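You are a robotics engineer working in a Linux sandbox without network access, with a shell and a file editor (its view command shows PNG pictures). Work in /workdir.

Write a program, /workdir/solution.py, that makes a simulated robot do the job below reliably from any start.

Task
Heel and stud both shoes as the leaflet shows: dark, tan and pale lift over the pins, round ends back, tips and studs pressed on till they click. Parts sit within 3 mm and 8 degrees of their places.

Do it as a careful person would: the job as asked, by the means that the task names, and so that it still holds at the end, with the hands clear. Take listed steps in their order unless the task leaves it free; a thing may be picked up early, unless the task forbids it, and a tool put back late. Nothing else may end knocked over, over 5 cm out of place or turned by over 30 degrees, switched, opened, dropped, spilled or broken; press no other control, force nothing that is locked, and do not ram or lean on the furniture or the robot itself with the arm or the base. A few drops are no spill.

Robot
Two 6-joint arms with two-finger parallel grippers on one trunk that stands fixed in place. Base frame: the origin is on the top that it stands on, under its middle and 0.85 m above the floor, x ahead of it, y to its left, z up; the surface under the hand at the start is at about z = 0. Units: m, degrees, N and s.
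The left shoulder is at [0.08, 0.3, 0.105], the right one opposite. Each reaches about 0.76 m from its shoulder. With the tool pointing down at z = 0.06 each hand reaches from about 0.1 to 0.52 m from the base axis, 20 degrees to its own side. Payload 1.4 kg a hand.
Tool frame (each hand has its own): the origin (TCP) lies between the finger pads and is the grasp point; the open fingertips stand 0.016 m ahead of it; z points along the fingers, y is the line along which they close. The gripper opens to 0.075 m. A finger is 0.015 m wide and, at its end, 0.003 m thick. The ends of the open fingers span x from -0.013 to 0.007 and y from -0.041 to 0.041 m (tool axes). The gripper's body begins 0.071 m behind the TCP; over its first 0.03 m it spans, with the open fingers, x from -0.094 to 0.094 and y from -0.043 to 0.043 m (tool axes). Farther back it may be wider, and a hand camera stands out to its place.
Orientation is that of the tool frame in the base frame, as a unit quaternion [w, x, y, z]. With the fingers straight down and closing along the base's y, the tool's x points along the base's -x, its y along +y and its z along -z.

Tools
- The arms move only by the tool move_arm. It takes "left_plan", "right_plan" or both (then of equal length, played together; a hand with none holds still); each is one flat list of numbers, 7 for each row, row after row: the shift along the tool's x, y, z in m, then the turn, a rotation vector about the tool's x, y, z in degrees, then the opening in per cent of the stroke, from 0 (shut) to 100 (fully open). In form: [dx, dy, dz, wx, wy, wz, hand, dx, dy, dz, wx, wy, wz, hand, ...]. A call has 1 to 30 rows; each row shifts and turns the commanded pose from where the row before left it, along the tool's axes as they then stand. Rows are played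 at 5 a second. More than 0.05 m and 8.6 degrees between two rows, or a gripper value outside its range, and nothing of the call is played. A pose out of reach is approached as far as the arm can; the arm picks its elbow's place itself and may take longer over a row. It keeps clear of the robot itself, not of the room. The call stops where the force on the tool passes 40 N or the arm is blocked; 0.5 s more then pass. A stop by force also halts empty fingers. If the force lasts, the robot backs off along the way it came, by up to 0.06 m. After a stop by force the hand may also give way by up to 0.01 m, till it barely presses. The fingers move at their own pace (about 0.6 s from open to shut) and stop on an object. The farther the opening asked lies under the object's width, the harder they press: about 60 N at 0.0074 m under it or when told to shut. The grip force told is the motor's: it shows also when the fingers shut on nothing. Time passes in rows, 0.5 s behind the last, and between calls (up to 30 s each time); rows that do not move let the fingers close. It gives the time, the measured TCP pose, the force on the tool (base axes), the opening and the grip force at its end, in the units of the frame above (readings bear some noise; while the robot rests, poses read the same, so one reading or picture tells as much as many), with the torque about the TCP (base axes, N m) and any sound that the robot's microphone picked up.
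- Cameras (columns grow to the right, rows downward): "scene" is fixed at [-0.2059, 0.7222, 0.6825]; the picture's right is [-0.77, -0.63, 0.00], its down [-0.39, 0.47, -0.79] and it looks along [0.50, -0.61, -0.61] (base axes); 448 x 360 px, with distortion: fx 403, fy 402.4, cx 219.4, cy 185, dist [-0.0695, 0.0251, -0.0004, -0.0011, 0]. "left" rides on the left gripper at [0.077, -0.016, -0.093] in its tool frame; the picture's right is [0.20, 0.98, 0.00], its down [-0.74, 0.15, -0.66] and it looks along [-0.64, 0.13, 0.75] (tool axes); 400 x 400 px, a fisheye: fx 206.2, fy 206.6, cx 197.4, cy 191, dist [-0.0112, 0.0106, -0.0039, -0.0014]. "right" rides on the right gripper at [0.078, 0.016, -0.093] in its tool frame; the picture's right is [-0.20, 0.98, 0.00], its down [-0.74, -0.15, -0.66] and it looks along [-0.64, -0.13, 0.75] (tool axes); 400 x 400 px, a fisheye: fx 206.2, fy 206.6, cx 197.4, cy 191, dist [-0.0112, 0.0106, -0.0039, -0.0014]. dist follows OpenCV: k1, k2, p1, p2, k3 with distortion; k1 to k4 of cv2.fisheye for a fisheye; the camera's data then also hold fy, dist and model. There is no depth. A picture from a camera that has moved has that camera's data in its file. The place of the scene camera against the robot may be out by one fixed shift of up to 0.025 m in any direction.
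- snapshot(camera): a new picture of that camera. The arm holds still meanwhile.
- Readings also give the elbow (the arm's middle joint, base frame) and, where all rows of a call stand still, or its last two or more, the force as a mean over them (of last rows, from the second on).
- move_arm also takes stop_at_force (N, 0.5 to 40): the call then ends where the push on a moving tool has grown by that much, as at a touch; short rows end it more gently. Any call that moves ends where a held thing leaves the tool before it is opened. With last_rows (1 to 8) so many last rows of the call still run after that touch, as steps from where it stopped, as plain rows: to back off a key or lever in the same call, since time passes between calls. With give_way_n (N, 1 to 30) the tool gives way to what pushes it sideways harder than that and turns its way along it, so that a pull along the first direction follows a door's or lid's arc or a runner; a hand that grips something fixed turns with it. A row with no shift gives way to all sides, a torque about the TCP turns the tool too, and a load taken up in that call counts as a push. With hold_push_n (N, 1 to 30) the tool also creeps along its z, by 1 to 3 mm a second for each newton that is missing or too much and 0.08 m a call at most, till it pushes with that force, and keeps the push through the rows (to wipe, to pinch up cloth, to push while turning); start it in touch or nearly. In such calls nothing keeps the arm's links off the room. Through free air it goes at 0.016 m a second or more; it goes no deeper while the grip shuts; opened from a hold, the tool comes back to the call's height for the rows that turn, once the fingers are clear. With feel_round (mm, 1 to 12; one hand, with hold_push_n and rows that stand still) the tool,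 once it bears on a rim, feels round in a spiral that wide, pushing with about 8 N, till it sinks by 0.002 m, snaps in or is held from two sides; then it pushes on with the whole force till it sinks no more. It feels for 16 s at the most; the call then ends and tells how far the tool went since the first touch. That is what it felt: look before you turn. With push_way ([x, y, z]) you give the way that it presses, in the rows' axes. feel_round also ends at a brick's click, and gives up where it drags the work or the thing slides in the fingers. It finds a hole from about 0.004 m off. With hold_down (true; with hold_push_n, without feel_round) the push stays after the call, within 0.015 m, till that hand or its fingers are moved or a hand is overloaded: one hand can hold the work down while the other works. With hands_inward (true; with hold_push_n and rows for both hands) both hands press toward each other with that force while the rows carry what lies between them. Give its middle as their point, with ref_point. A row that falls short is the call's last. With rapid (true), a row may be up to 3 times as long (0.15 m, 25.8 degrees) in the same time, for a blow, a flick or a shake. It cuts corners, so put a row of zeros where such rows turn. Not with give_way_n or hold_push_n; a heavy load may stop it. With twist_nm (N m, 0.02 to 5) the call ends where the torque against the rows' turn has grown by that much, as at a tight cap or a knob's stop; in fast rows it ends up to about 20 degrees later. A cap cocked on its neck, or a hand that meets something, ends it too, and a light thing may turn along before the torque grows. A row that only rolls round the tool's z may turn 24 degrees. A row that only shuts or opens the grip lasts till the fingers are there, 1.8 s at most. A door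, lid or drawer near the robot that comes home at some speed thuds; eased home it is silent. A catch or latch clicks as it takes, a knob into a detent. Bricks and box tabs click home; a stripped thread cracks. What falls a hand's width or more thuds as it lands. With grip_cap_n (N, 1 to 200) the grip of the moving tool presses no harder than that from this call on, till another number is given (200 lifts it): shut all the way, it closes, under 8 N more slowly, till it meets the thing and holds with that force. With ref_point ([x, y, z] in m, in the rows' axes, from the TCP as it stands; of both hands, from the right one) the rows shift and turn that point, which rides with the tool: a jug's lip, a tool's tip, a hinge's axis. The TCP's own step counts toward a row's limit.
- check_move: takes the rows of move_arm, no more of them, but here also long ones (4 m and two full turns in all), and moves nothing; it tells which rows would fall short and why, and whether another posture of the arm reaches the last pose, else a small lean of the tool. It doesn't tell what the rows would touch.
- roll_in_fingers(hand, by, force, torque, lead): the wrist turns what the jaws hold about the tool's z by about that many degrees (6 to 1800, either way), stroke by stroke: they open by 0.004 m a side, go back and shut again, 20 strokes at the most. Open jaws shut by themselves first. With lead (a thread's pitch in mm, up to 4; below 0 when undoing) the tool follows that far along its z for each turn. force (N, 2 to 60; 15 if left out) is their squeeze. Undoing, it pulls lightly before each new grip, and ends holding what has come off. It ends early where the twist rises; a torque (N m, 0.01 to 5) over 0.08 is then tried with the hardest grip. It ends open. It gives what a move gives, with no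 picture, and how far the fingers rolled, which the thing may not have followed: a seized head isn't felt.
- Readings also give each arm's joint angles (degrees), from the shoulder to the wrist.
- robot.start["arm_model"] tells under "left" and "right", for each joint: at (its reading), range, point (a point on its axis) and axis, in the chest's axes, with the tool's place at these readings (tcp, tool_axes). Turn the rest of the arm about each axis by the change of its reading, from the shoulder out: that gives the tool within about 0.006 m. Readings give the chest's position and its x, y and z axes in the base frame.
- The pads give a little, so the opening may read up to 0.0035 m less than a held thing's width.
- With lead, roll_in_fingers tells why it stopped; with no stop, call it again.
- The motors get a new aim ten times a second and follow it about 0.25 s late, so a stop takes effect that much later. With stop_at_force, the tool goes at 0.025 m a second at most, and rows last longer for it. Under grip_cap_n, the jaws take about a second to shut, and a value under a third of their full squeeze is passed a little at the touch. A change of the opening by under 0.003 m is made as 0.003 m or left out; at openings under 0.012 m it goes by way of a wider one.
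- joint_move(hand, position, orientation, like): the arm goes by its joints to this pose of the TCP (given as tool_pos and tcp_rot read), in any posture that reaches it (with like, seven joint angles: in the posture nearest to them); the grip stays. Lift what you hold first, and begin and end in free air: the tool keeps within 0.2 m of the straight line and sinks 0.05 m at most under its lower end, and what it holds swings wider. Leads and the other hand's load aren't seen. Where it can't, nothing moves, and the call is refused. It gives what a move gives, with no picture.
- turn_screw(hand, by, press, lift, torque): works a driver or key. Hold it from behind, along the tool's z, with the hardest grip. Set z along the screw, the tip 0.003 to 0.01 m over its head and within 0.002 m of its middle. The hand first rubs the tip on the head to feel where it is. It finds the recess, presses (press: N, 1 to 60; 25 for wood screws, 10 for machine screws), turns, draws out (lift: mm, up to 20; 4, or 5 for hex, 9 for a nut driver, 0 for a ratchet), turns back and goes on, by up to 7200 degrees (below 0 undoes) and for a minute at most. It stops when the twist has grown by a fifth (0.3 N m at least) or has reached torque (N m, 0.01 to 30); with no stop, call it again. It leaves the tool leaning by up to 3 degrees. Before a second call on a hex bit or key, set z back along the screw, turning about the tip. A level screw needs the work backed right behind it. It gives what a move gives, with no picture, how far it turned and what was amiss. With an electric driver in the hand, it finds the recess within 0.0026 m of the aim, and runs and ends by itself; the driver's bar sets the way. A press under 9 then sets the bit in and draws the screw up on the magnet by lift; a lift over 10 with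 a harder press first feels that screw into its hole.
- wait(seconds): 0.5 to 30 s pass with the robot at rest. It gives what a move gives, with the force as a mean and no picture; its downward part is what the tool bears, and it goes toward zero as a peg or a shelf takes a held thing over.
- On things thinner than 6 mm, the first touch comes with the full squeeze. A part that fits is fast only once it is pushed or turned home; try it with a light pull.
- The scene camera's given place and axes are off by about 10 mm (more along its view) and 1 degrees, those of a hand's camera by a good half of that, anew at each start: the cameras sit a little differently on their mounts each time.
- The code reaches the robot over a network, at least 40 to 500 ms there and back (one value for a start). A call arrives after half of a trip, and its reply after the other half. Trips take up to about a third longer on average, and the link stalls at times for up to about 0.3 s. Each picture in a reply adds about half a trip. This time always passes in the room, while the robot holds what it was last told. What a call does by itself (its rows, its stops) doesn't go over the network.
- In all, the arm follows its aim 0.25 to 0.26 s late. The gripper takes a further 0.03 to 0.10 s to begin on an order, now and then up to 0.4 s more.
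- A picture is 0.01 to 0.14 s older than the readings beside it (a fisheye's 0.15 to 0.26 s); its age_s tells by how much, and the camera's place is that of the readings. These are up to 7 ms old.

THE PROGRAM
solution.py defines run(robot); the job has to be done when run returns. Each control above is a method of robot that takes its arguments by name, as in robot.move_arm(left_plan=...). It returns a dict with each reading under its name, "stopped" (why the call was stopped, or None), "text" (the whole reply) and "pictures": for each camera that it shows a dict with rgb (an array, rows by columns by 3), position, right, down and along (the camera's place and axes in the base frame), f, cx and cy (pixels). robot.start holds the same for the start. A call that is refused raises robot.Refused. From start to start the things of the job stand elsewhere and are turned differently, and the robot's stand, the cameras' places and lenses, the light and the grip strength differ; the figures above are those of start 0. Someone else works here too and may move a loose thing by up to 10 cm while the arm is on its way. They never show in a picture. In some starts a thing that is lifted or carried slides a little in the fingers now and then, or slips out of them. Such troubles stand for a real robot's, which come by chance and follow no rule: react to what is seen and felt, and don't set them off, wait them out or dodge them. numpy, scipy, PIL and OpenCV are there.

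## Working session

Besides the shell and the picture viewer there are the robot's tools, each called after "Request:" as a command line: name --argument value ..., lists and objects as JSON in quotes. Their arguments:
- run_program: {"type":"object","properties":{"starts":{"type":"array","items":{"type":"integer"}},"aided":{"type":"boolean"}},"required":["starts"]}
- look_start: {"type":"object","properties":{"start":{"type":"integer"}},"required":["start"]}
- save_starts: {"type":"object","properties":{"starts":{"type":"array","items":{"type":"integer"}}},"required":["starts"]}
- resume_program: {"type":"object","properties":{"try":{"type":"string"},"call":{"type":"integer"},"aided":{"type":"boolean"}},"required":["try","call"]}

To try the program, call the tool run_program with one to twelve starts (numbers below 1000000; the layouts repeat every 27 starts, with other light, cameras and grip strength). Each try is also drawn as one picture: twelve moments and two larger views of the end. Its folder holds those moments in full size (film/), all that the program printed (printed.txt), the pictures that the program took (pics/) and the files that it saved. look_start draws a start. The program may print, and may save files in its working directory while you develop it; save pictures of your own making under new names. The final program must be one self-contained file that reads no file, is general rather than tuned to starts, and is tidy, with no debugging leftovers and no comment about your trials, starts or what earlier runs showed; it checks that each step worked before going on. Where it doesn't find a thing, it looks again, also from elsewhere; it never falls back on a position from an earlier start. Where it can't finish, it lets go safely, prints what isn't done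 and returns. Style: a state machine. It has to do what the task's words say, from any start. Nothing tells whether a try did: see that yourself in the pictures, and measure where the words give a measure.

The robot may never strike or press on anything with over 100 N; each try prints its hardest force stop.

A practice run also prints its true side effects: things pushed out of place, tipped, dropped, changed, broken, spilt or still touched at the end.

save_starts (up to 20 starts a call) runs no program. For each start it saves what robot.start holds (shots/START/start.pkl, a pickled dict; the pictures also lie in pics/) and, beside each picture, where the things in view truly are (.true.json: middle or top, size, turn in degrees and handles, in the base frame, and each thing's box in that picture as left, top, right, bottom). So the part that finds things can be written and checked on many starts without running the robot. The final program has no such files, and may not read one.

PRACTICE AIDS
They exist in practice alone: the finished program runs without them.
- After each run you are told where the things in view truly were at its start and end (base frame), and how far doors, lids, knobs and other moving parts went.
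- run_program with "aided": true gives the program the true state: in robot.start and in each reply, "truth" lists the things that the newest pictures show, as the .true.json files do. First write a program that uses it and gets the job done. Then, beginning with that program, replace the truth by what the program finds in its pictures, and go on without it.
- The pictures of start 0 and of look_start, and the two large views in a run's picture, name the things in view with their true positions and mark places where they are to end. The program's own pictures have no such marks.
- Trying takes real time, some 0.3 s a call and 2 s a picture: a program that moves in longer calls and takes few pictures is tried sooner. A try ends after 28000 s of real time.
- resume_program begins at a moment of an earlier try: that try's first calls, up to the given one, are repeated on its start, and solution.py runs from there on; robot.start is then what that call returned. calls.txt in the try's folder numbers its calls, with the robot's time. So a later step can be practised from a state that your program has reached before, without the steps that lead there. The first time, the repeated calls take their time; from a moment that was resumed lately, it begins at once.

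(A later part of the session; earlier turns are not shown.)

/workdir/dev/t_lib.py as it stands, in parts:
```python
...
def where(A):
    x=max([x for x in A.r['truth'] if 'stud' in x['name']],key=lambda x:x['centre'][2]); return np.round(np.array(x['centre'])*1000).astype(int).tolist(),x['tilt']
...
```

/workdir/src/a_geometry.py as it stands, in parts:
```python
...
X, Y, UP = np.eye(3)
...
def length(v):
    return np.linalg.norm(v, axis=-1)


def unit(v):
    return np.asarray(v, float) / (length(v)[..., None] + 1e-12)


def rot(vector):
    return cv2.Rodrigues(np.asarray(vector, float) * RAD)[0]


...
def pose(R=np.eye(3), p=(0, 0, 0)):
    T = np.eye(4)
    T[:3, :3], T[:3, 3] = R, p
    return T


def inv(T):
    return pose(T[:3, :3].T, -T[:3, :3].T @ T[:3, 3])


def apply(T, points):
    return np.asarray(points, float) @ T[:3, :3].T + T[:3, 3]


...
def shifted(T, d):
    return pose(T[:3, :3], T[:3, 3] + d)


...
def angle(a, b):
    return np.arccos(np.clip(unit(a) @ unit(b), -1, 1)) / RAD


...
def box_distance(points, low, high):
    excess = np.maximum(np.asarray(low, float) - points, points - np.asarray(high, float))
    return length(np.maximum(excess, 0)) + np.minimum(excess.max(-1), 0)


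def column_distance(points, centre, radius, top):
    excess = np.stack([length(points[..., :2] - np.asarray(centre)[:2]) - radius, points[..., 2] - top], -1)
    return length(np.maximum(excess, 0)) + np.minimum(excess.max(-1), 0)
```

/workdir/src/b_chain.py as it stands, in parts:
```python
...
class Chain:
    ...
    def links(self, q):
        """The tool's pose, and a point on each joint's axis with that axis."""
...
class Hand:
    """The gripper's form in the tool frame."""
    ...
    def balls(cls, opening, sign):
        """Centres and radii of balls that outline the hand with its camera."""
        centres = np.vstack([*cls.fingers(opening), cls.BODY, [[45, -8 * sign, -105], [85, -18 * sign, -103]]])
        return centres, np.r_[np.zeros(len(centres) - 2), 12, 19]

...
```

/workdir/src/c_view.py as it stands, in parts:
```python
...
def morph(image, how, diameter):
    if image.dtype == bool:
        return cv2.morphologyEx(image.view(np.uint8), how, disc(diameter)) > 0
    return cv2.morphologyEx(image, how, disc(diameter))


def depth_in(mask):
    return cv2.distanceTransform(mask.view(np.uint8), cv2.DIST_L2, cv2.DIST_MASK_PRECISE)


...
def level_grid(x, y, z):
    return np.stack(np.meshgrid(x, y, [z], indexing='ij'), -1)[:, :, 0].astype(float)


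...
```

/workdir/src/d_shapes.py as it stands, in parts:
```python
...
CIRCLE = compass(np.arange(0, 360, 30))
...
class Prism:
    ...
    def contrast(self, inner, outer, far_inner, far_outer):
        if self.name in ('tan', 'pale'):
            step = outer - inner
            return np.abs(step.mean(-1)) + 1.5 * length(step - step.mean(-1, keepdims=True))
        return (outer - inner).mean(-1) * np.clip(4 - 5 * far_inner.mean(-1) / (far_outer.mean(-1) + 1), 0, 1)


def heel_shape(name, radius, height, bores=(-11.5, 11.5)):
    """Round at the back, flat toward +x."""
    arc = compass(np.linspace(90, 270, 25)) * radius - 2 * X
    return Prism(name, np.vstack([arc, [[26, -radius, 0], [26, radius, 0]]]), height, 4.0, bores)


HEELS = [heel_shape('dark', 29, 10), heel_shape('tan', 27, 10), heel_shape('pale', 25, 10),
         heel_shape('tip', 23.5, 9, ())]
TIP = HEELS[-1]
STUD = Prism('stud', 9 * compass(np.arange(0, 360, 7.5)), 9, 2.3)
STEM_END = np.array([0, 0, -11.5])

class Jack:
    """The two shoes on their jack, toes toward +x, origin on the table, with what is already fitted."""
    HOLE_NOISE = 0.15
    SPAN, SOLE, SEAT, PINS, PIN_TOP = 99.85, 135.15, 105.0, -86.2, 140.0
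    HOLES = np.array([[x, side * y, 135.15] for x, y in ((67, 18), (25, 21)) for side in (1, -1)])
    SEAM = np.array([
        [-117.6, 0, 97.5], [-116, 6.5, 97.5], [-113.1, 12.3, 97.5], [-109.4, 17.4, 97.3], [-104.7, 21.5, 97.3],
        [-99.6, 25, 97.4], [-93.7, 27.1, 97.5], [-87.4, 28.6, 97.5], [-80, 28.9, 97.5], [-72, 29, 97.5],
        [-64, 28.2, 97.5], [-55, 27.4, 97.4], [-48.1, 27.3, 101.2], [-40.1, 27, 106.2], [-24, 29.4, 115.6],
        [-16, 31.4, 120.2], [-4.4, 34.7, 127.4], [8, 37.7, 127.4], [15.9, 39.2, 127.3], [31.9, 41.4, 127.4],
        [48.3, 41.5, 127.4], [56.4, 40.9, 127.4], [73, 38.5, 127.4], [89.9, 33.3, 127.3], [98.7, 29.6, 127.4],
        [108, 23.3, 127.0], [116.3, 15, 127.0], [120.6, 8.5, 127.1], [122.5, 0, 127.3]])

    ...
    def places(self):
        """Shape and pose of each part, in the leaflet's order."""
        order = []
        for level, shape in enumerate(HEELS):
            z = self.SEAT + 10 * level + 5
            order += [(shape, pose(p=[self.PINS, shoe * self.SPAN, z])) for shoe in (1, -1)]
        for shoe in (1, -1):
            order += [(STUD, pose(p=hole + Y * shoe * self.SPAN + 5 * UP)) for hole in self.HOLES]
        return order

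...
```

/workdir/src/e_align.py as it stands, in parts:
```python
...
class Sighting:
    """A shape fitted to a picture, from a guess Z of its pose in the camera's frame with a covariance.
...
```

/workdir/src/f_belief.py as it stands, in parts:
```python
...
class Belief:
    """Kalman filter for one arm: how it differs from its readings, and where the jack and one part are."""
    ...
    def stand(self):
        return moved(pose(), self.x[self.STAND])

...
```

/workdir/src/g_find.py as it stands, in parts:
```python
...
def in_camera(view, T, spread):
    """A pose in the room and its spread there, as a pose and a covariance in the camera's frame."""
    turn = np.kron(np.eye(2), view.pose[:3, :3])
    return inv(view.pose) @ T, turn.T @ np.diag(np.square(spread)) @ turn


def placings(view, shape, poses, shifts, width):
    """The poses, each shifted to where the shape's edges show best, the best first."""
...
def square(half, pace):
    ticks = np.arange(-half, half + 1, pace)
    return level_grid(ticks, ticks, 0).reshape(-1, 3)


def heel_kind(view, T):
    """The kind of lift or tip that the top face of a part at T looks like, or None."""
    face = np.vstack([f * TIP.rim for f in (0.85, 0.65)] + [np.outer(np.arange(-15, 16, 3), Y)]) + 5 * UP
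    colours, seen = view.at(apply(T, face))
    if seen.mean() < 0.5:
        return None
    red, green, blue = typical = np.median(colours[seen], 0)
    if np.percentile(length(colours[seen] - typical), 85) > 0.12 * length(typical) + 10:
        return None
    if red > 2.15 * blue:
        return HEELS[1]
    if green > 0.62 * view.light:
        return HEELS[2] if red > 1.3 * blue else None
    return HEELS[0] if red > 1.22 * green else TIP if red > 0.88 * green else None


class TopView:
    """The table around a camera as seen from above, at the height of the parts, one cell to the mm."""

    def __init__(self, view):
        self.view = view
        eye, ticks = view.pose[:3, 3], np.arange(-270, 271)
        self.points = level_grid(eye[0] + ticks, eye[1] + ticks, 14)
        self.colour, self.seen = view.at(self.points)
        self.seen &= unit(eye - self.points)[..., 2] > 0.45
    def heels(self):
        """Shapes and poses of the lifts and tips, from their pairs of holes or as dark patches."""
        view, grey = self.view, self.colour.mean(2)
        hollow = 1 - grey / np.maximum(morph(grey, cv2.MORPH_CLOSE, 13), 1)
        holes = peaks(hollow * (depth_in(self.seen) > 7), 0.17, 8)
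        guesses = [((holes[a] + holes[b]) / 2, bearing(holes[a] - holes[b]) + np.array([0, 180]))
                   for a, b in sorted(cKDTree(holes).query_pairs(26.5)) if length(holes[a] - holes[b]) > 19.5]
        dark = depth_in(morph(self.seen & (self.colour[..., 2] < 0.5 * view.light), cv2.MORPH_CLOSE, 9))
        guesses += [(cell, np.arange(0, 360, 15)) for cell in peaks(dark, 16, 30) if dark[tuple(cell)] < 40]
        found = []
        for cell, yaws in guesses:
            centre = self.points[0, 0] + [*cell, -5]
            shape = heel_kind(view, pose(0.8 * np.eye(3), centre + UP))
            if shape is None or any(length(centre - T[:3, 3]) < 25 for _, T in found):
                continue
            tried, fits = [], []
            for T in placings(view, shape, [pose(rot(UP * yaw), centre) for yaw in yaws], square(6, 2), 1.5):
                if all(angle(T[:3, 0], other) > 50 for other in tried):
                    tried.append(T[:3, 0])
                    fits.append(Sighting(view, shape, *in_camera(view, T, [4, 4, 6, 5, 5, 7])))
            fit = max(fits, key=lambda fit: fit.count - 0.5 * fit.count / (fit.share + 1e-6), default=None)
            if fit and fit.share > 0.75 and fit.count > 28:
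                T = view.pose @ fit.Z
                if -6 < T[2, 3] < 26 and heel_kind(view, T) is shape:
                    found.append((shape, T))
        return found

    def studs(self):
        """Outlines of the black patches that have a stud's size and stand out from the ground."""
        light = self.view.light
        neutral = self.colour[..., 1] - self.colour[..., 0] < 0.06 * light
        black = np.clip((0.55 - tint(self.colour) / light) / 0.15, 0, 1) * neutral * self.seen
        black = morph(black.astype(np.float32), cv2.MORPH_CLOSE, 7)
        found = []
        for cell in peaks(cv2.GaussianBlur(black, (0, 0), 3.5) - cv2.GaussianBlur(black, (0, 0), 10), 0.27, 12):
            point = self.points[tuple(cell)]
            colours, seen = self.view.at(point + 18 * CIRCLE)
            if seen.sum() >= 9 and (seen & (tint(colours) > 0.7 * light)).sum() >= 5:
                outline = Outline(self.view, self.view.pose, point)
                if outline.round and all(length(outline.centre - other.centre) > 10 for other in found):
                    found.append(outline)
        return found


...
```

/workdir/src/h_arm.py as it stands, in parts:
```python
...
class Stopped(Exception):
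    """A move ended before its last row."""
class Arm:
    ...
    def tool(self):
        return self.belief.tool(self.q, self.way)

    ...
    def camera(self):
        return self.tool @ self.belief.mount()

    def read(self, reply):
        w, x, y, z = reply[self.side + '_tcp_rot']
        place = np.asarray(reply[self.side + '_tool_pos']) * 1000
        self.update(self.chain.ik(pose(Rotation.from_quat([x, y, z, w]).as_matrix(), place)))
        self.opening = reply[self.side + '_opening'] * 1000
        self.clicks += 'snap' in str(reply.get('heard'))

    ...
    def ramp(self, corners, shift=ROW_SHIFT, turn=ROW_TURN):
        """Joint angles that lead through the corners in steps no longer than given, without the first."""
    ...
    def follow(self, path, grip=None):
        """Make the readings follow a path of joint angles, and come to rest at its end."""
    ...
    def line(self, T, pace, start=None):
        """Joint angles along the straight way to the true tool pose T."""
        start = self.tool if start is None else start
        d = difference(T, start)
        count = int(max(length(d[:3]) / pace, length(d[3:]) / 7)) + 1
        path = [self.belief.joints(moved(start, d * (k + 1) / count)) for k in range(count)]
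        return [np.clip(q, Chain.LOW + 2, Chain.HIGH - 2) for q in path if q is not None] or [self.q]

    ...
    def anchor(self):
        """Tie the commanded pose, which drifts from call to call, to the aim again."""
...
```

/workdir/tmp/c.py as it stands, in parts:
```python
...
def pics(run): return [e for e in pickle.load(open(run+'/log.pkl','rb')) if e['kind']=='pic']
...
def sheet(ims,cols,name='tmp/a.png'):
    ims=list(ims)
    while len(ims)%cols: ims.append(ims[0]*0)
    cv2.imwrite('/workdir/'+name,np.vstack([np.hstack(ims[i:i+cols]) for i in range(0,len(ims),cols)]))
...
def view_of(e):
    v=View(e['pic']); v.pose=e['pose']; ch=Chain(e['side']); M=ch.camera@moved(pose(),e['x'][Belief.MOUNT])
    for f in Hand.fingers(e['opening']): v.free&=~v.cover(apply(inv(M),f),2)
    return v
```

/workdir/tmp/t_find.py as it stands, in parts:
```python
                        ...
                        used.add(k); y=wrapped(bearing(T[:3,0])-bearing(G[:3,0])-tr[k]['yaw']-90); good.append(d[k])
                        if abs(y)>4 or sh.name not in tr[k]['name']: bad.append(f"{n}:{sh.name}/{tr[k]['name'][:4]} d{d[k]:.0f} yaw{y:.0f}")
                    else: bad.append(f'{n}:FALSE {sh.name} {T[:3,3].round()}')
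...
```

```bash
cd /workdir && python3 - <<'E'
p='/workdir/src/g_find.py'; s=open(p).read()
a=s.index('def heel_kind'); b=s.index('class TopView')
s=s[:a]+'''def heel_kinds(view, T):
    """The kinds of lift or tip that the top face of a part at T looks like."""
    face = np.vstack([f * TIP.rim for f in (0.85, 0.7)] + [np.outer(np.arange(-15, 16, 3), Y)]) + 5 * UP
    colours, seen = view.at(apply(T, face))
    if seen.mean() < 0.5:
        return []
    red, green, blue = typical = np.median(colours[seen], 0)
    if np.percentile(length(colours[seen] - typical), 85) > 0.12 * length(typical) + 10:
        return []
    if red > 2.15 * blue:
        return [TAN]
    if green > 0.62 * view.light:
        return [PALE] * int(red > 1.25 * blue)
    return [DARK] * int(red > 1.14 * green) + [TIP] * int(0.85 * green < red < 1.3 * green)


def bores_show(view, shape, T):
    for bore in shape.bores:
        middle = bore.mean(0)
        inside, seen = view.at(apply(T, np.vstack([middle, middle + 1.7 * CIRCLE])))
        around = view.at(apply(T, middle + 8 * CIRCLE))[0]
        if seen.all() and inside.sum(1).min() > 0.87 * np.percentile(around.sum(1), 15):
            return False
    return True


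'''+s[b:]
a=s.index("            shape = heel_kind(view, pose(0.8"); b=s.index('    def studs(self):')
s=s[:a]+'''            if all(length(centre - T[:3, 3]) > 25 for _, T in found):
                fits = [fit for shape in heel_kinds(view, pose(0.8 * np.eye(3), centre + UP))
                        for fit in self.heel_fits(shape, centre, yaws)]
                if fits:
                    fit = max(fits, key=lambda fit: fit.count * (2 - 1 / fit.share))
                    found.append((fit.shape, view.pose @ fit.Z))
        return found

    def heel_fits(self, shape, centre, yaws):
        view, tried = self.view, []
        for T in placings(view, shape, [pose(rot(UP * yaw), centre) for yaw in yaws], square(6, 2), 1.5):
            if all(angle(T[:3, 0], other) > 50 for other in tried):
                tried.append(T[:3, 0])
                fit = Sighting(view, shape, *in_camera(view, T, [4, 4, 6, 5, 5, 7]))
                T = view.pose @ fit.Z
                if (fit.share > 0.75 and fit.count > 28 and -6 < T[2, 3] < 26 and shape in heel_kinds(view, T)
                        and bores_show(view, shape, T)):
                    yield fit

'''+s[b:]
open(p,'w').write(s)
p='/workdir/src/d_shapes.py'; s=open(p).read()
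s=s.replace('''HEELS = [heel_shape('dark', 29, 10), heel_shape('tan', 27, 10), heel_shape('pale', 25, 10),
         heel_shape('tip', 23.5, 9, ())]
TIP = HEELS[-1]
''','''HEELS = DARK, TAN, PALE, TIP = (heel_shape('dark lift', 29, 10), heel_shape('tan lift', 27, 10),
                                heel_shape('pale lift', 25, 10), heel_shape('tip', 23.5, 9, ()))
''').replace("if self.name in ('tan', 'pale'):","if self in (TAN, PALE):")
s=s.replace("STEM_END = np.array([0, 0, -11.5])","STEM_END = np.array([0, 0, -11.5])")
s=s.replace('''        for shoe in (1, -1):
            order += [(STUD, pose(p=hole + Y * shoe * self.SPAN + 5 * UP)) for hole in self.HOLES]
''','''        for shoe in (1, -1):
            order += [(STUD, pose(p=hole + Y * shoe * self.SPAN + 4.7 * UP)) for hole in self.HOLES]
''').replace("for x, y in ((67, 18), (25, 21)) for side in (1, -1)])","for side in (1, -1) for x, y in ((67, 18), (25, 21))])")
open(p,'w').write(s)
E
sed -i "s/sh.name not in tr\[k\]\['name'\]/sh.name.split()[0] not in tr[k]['name']/" tmp/t_find.py
cat > src/i_bench.py <<'E'

# ---------------------------------------------------------------------------- what is in an arm's way

class Part:
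    """A loose part and what is known about it."""

    def __init__(self, shape, T, outlines=()):
        self.shape, self.T, self.outlines = shape, T, list(outlines)
        self.seen, self.failures = 1, 0

    @property
    def middle(self):
        return apply(self.T, self.shape.middle)

    def distance(self, points):
        if self.shape is STUD:
            return length(points - self.middle) - 11
        return box_distance(apply(inv(self.T), points), self.shape.low - 5 * UP, self.shape.high + 5 * UP)


class Ground:
    """Map of heights, from colours: bare wood, pale boards, what lies on those, and other things.

    Other things count as low at their rims and as tall farther in; so does what has not been seen.
    """
    PITCH, TOPS = 2, np.array([8, 18, 40, 900])

    def __init__(self, open_corners):
        self.points = level_grid(np.arange(-100, 760, self.PITCH), np.arange(-760, 760, self.PITCH), 8)
        size = self.points.shape[:2]
        self.coldest, self.warmest = np.full(size, np.inf), np.full(size, -np.inf)
        self.footprints = np.zeros(size, np.uint8)
        self.corners = list(open_corners)
        self.open = self.within(self.corners, 45)
        self.rebuild([])

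    def cells(self, points):
        cells = np.round((np.asarray(points)[..., :2] - self.points[0, 0, :2]) / self.PITCH).astype(int)
        return np.clip(cells, 0, np.array(self.points.shape[:2]) - 1)

    def within(self, corners, margin):
        mask = np.zeros(self.points.shape[:2], np.uint8)
        cv2.fillConvexPoly(mask, cv2.convexHull(self.cells(corners)[:, ::-1].astype(np.int32)), 1)
        return self.PITCH * depth_in(mask == 0) <= margin

    def add(self, view):
        colour, seen = view.at(self.points)
        red, green, blue = np.moveaxis(colour, -1, 0)
        warmth = (red - blue) / (green + 1)
        plain = (seen & (unit(view.pose[:3, 3] - self.points)[..., 2] > 0.45) & (green > 0.45 * view.light)
                 & (red > 0.92 * green) & (warmth < 0.8))
        self.coldest[plain] = np.minimum(self.coldest, warmth)[plain]
        self.warmest[plain] = np.maximum(self.warmest, warmth)[plain]

    def rebuild(self, parts):
        for part in parts:
            radius = int((part.shape.radius + 6) / self.PITCH)
            cv2.circle(self.footprints, self.cells(part.middle)[::-1].tolist(), radius, 1, -1)
        self.corners += [part.middle[:2] for part in parts if part.seen > 1]
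        near, footprints = self.within(self.corners, 45), self.footprints > 0
        warmth, split = self.coldest[near & np.isfinite(self.coldest)], 0.33
        for _ in range(5):
            if (warmth < split).any() and (warmth > split).any():
                split = (np.median(warmth[warmth < split]) + np.median(warmth[warmth > split])) / 2
        pale = morph(near & (self.coldest < split), cv2.MORPH_OPEN, 3)
        board = morph(morph(pale, cv2.MORPH_CLOSE, 41), cv2.MORPH_OPEN, 31)
        wood = morph((self.warmest > split) & ~board, cv2.MORPH_OPEN, 5)
        other = ~(wood | board)
        tall = (self.PITCH * depth_in(other) > 22) & ~self.open
        other = morph(other & ~footprints, cv2.MORPH_OPEN, 9)
        raised = morph(board & ~pale & ~footprints, cv2.MORPH_OPEN, 7)
        self.fields = self.PITCH * np.array([depth_in(~solid) - depth_in(solid)
                                             for solid in (board, raised, other, tall & ~footprints)])

    def beside(self, points):
        """Level distances of points from the solids of each height."""
        cells = self.cells(points)
        return self.fields[:, cells[..., 0], cells[..., 1]]

    def distance(self, points, floor):
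        """Distance of points from the table and from all that is higher than `floor` for each."""
        beside, above = self.beside(points), points[:, 2] - self.TOPS[:, None]
        distance = np.hypot(np.maximum(beside, 0), np.maximum(above, 0)) + np.minimum(np.maximum(beside, above), 0)
        return np.minimum(np.where(self.TOPS[:, None] > floor, distance, 99).min(0), np.where(floor < 0, points[:, 2], 99))


class Bench:
    """The table as one arm knows it, and that arm's ways over it."""

    def __init__(self, arm, jack):
        self.arm, self.jack = arm, jack
        self.parts, self.to_jack = [], None
        self.ground = Ground([corner[:2] * [1, side] for corner in (arm.chain.base, arm.tool[:3, 3]) for side in (1, -1)])

    def distance(self, points, but=None):
        """Distance of points from the robot's stand, the jack and the parts but one."""
        distances = [column_distance(points, [-30, 0], 40, 900)]
        for side in (1, -1):
            distances += [box_distance(points, [20, 300 * side - 105, -20], [105, 300 * side + 105, 12]),
                          column_distance(points, [60, 300 * side], 45, 150)]
        if self.to_jack is None:
            distances.append(box_distance(points, [60, -180, 0], [480, 220, 150]))
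        else:
            distances.append(self.jack.distance(apply(self.to_jack, points)))
        return np.min(distances + [part.distance(points) for part in self.parts if part is not but], 0)

    def gaps(self, q, opening, but=None, load=(), floor=-1):
        """Room left round each ball of the hand and its load.  Fingertips may touch what is under `floor`."""
        chain, belief = self.arm.chain, self.arm.belief
        centres, radii = Hand.balls(opening, chain.sign)
        centres, radii = np.vstack([centres, *load]), np.r_[radii, np.full(len(load), 4)]
        T, joints, _ = chain.links(q + belief.x[Belief.OFFSET])
        motor = joints[4] + 55 * unit((joints[3] - joints[1]) * [1, 1, 0]) - 10 * UP
        points = apply(belief.stand(), np.vstack([apply(T, centres), joints[3:5], motor]))
        floors = np.r_[np.where(centres[:, 2] > -10, floor, -1), -1, -1, -1]
        gaps = np.minimum(self.distance(points, but), self.ground.distance(points, floors)) - np.r_[radii, 45, 45, 40]
        spans = length((apply(T, [[-44, 0, -80], chain.camera[:3, 3]]) - chain.base)[:, :2])
        return np.r_[gaps, (spans - [143, 90]) / 2]

    def cost(self, T, opening, but=None, floor=-1):
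        """How bad a tool pose is: infinite out of reach, large where the hand comes near things."""
        q = self.arm.belief.joints(T)
        margin = self.arm.chain.margin(q)
        if margin < 2.5:
            return np.inf
        lack = np.maximum(-self.gaps(q, opening, but, floor=floor), 0)
        return lack.max() ** 2 + lack.sum() / 4 + 2 * max(7 - margin, 0) + (q[5] / 60) ** 2

    def spots(self, part, room):
        """A few places near a part, well apart, with flat and free ground this far around."""
        points = self.ground.points[::5, ::5].reshape(-1, 3)
        offset = points - self.arm.chain.base
        points = points[(abs(length(offset[:, :2]) - 275) < 85) & (offset[:, 0] > 90)]
        board, *higher = self.ground.beside(points)
        points[:, 2] = 8 * (board < 0)
        free = np.min([abs(board), *higher, self.distance(points + 8 * UP, part)], 0)
        rank = length(points - part.middle) / 10 + 5 * np.maximum(room - free, 0) - np.minimum(free, 2.5 * room) / 3
        spots = []
        for k in np.argsort(rank)[:400]:
            if len(spots) < 4 and free[k] > room - 8 and all(length(points[k] - other) > 60 for other in spots):
                spots.append(points[k])
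        return spots

    def travel(self, T, grip=None, but=None, load=()):
        """Go to T: up, across at the lowest height that is clear, and down."""
        arm = self.arm
        opening = max(arm.opening, grip or 0)
        start, goal = arm.tool, arm.belief.joints(T)
        if arm.chain.margin(goal) < 0:
            raise Stopped('out of reach')
        best, most = None, -np.inf
        for height in (0, 50, 75, 105, 140, 175, 200, 225, 250):
            ends = [shifted(S, UP * max(height - S[2, 3], 0)) for S in (start, T)]
            rise = arm.line(ends[0], 30, start) if height > start[2, 3] + 3 else [arm.q]
            fall = arm.line(ends[1], 30, T)[::-1] + [goal] if height > T[2, 3] + 3 else [goal]
            across = arm.ramp([rise[-1], fall[0]])
            probes = np.linspace(rise[-1], fall[0], 2 * len(across) + 1)
            gap = min(self.gaps(q, opening, but, load).min() for q in probes)
            if gap > most + 2:
                best, most = rise + across + fall[1:], gap
            if gap > 10:
                break
        arm.follow(best[:-1] + [goal + 0.3 * (best[-2] - goal), goal], grip)
        arm.anchor()
        if np.abs(arm.q - goal).max() > 6:
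            arm.aim = arm.q.copy()
            raise Stopped('fell short')
E
python3 - <<'E'
p='/workdir/src/b_chain.py'; s=open(p).read()
s=s.replace('''        """Centres and radii of balls that outline the hand with its camera."""''','''        """Centres and radii of balls that outline the hand with its camera and the room it wants."""''')
s=s.replace("return centres, np.r_[np.zeros(len(centres) - 2), 12, 19]","return centres, np.clip(4.5 - 0.12 * centres[:, 2], 2.5, 10) + np.r_[np.zeros(len(centres) - 2), 10, 16]")
open(p,'w').write(s)
E
python3 tmp/t_find.py left
cat > tmp/t_map.py <<'E'
exec(open('/workdir/tmp/c.py').read())
def map_picture(g,parts,side):
    im=np.full(g.points.shape,(120,170,210),np.uint8)
    for f,c in zip(g.fields,((220,220,220),(0,140,255),(90,140,90),(40,40,40))): im[f<0]=c
    for p in parts: cv2.circle(im,g.cells(p.middle)[::-1].tolist(),int(p.shape.radius/2),(0,0,255),1)
    return im[60:380,380:720] if side=='left' else im[60:380,40:380]
if __name__=='__main__':
  ims=[]
  for side in ('left','right'):
    for st in (2,4,6,24):
        E=[e for e in pics(f'runs/018_start{st}') if e['side']==side and e['tag'] in('jack','survey')]
        g=Ground([[60,300],[60,-300],[398,295],[398,-295]]); parts=[]; t0=time.time()
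        for e in E:
            v=view_of(e); g.add(v)
            if e['tag']=='survey': parts+=[Part(*x) for x in TopView(v).heels()] if side=='left' else [Part(STUD,pose(p=o.centre)) for o in TopView(v).studs()]
        for p in parts: p.seen=2 if p.middle[0]<480 else 1
        t1=time.time(); g.rebuild(parts); print(round(t1-t0,2),round(time.time()-t1,2),end='; '); ims.append(map_picture(g,parts,side))
  sheet(ims,4)
E
python3 tmp/t_map.py
```

```text
2 l 4 pics 1.1s 18 [1. 1. 3. 7. 8.] ['1:MISS pale [452. 361.  13.]', '1:MISS rubb [414. 457.  13.]']
4 l 4 pics 1.2s 18 [ 2.  3.  4.  7. 10.] ['1:MISS pale [230. 269.  13.]', '1:MISS rubb [358. 459.  13.]']
6 l 4 pics 1.1s 19 [2. 3. 5. 8. 8.] ['0:pale lift/pale d2 yaw7', '1:MISS pale [445. 361.  13.]', '1:MISS tan  [443. 266.  13.]']
24 l 5 pics 1.3s 24 [ 2.  3.  5.  8. 11.] ['1:MISS rubb [346. 369.  13.]']
0.86 0.04; 0.82 0.04; 0.75 0.04; 0.72 0.04; 2.27 0.04; 0.92 0.04; 2.39 0.04; 1.68 0.04; 
```

View /workdir/tmp/a.png

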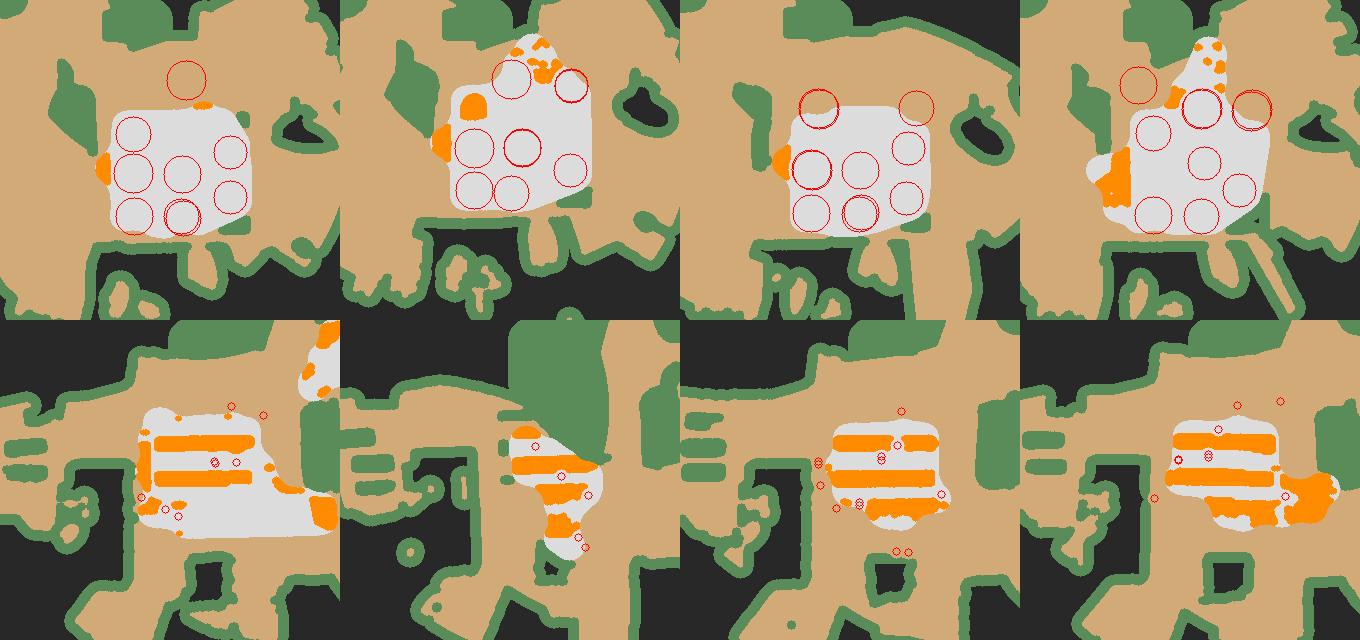

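```bash
cd /workdir && python3 - <<'E'
p='/workdir/src/i_bench.py'; s=open(p).read()
s=s.replace('''        self.coldest, self.warmest = np.full(size, np.inf), np.full(size, -np.inf)
''','''        self.warmth, self.weight = np.zeros(size), np.zeros(size)
''')
a=s.index("        plain = (seen &"); b=s.index("    def rebuild")
s=s[:a]+'''        steepness = unit(view.pose[:3, 3] - self.points)[..., 2]
        plain = seen & (steepness > 0.45) & (green > 0.45 * view.light) & (red > 0.92 * green) & (warmth < 0.8)
        self.weight += plain * steepness ** 10
        self.warmth += plain * steepness ** 10 * warmth

    def board(self, warmth, near):
        """Masks of the pale cells and of the rectangle round the largest group of them."""
        values, split = warmth[near], 0.33
        for _ in range(5):
            if (values < split).any() and (values > split).any():
                split = (np.percentile(values[values < split], 30) + np.median(values[values > split])) / 2
        pale = morph(near & (warmth < split), cv2.MORPH_OPEN, 5)
        if not pale.any():
            return pale, pale
        groups = cv2.connectedComponents(morph(pale, cv2.MORPH_DILATE, 25).view(np.uint8))[1] * pale
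        members = self.points[groups == np.bincount(groups[pale]).argmax(), :2]
        return pale, self.within(cv2.boxPoints(cv2.minAreaRect(members.astype(np.float32))), 0)

'''+s[b:]
a=s.index("        near, footprints = self.within"); b=s.index("        tall = (self.PITCH")
s=s[:a]+'''        plain, footprints = self.weight > 0, self.footprints > 0
        warmth = self.warmth / (self.weight + 1e-9)
        pale, board = self.board(warmth, self.within(self.corners, 45) & (self.weight > 0.02))
        wood = morph(plain & (warmth > np.percentile(np.r_[warmth[pale], 0], 90)), cv2.MORPH_OPEN, 5)
        groups = cv2.connectedComponents(wood.view(np.uint8))[1]
        other = ~(board | wood & np.isin(groups, groups[self.open]))
'''+s[b:]
open(p,'w').write(s)
E
python3 tmp/t_map.py
```

```text
0.93 0.03; 0.87 0.03; 0.75 0.03; 0.77 0.03; 2.28 0.03; 0.78 0.03; 2.3 0.03; 1.7 0.03; 
```

View /workdir/tmp/a.png

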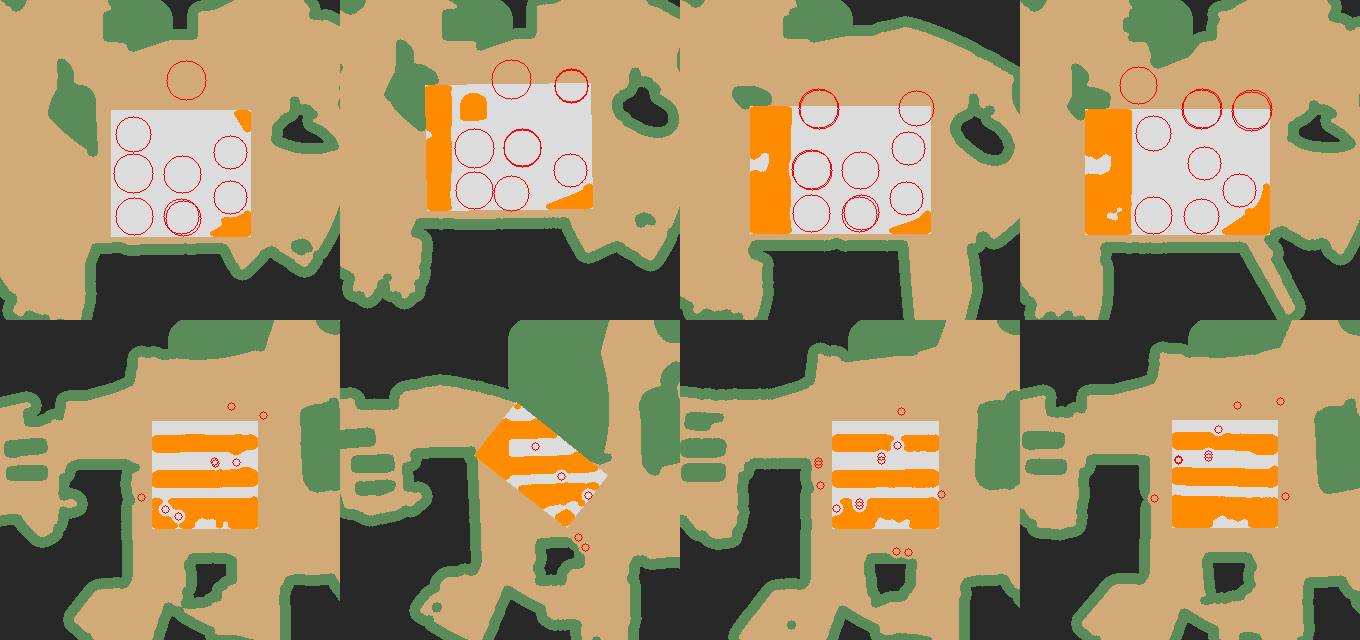

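```bash
cd /workdir && cat > tmp/v7.py <<'E'
exec(open('/workdir/tmp/c.py').read())
ims=[]
for side,st in (('right',2),('right',6),('left',6),('left',24)):
    E=[e for e in pics(f'runs/018_start{st}') if e['side']==side and e['tag'] in('jack','survey')]
    g=Ground([[60,300],[60,-300],[398,295],[398,-295]])
    for e in E: g.add(view_of(e))
    w=g.warmth/(g.weight+1e-9); im=cv2.applyColorMap((np.clip(w/.6,0,1)*255).astype(np.uint8),cv2.COLORMAP_JET); im[g.weight==0]=0
    ims.append(im[60:380,380:720] if side=='left' else im[60:380,40:380])
sheet(ims,4)
E
python3 tmp/v7.py
```

```text
(no output)
```

View /workdir/tmp/a.png

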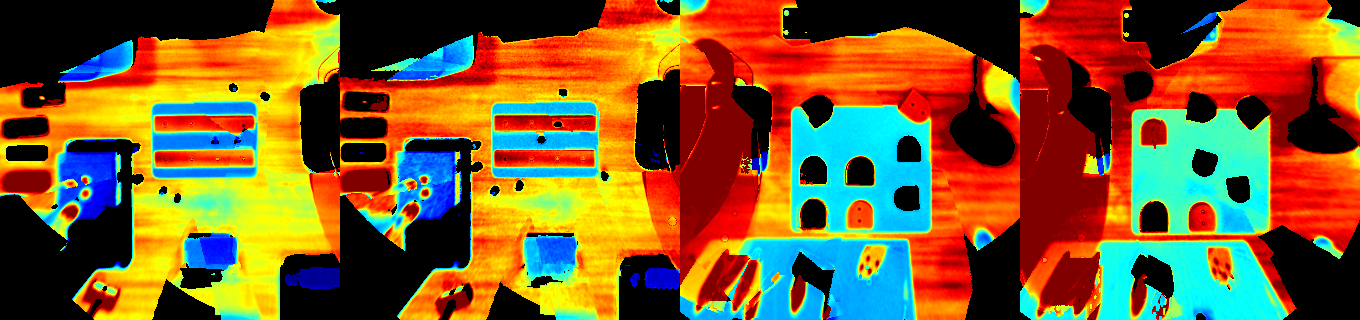

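```bash
cd /workdir && python3 - <<'E'
p='/workdir/src/i_bench.py'; s=open(p).read()
a=s.index("    def board(self"); b=s.index("    def rebuild")
s=s[:a]+'''    def board(self, warmth, near):
        """Masks of the pale patches with a sharp rim, and of the rectangle round the largest group of them."""
        values, split = warmth[near], 0.33
        for _ in range(5):
            if (values < split).any() and (values > split).any():
                split = (np.percentile(values[values < split], 30) + np.median(values[values > split])) / 2
        count, patches = cv2.connectedComponents(morph(near & (warmth < split), cv2.MORPH_OPEN, 5).view(np.uint8))
        pale = np.zeros_like(near)
        for patch in (patches == k for k in range(1, count)):
            rim = morph(patch, cv2.MORPH_DILATE, 9) & near & (warmth > split)
            if patch.sum() > 120 and rim.any() and np.median(warmth[rim]) - np.median(warmth[patch]) > 0.13:
                pale |= patch
        if not pale.any():
            return pale, pale
        groups = cv2.connectedComponents(morph(pale, cv2.MORPH_DILATE, 25).view(np.uint8))[1] * pale
        members = self.points[groups == np.bincount(groups[pale]).argmax(), :2]
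        return pale, self.within(cv2.boxPoints(cv2.minAreaRect(members.astype(np.float32))), 0)

'''+s[b:]
s=s.replace('''        raised = morph(board & ~pale & ~footprints, cv2.MORPH_OPEN, 7)
''','''        raised = morph(board & ~cold & ~footprints, cv2.MORPH_OPEN, 7)
''').replace('''        pale, board = self.board(warmth, self.within(self.corners, 45) & (self.weight > 0.02))
        wood = morph(plain & (warmth > np.percentile(np.r_[warmth[pale], 0], 90)), cv2.MORPH_OPEN, 5)
''','''        pale, board = self.board(warmth, self.within(self.corners, 45) & (self.weight > 0.02))
        level = np.median(warmth[pale]) if pale.any() else 0.15
        cold, wood = plain & (warmth < level + 0.1), morph(plain & (warmth > level + 0.035), cv2.MORPH_OPEN, 5)
''')
open(p,'w').write(s)
E
python3 tmp/t_map.py
```

```text
0.91 0.03; 0.88 0.03; 0.77 0.03; 0.71 0.03; 2.24 0.03; 0.9 0.03; 2.33 0.03; 1.61 0.03; 
```

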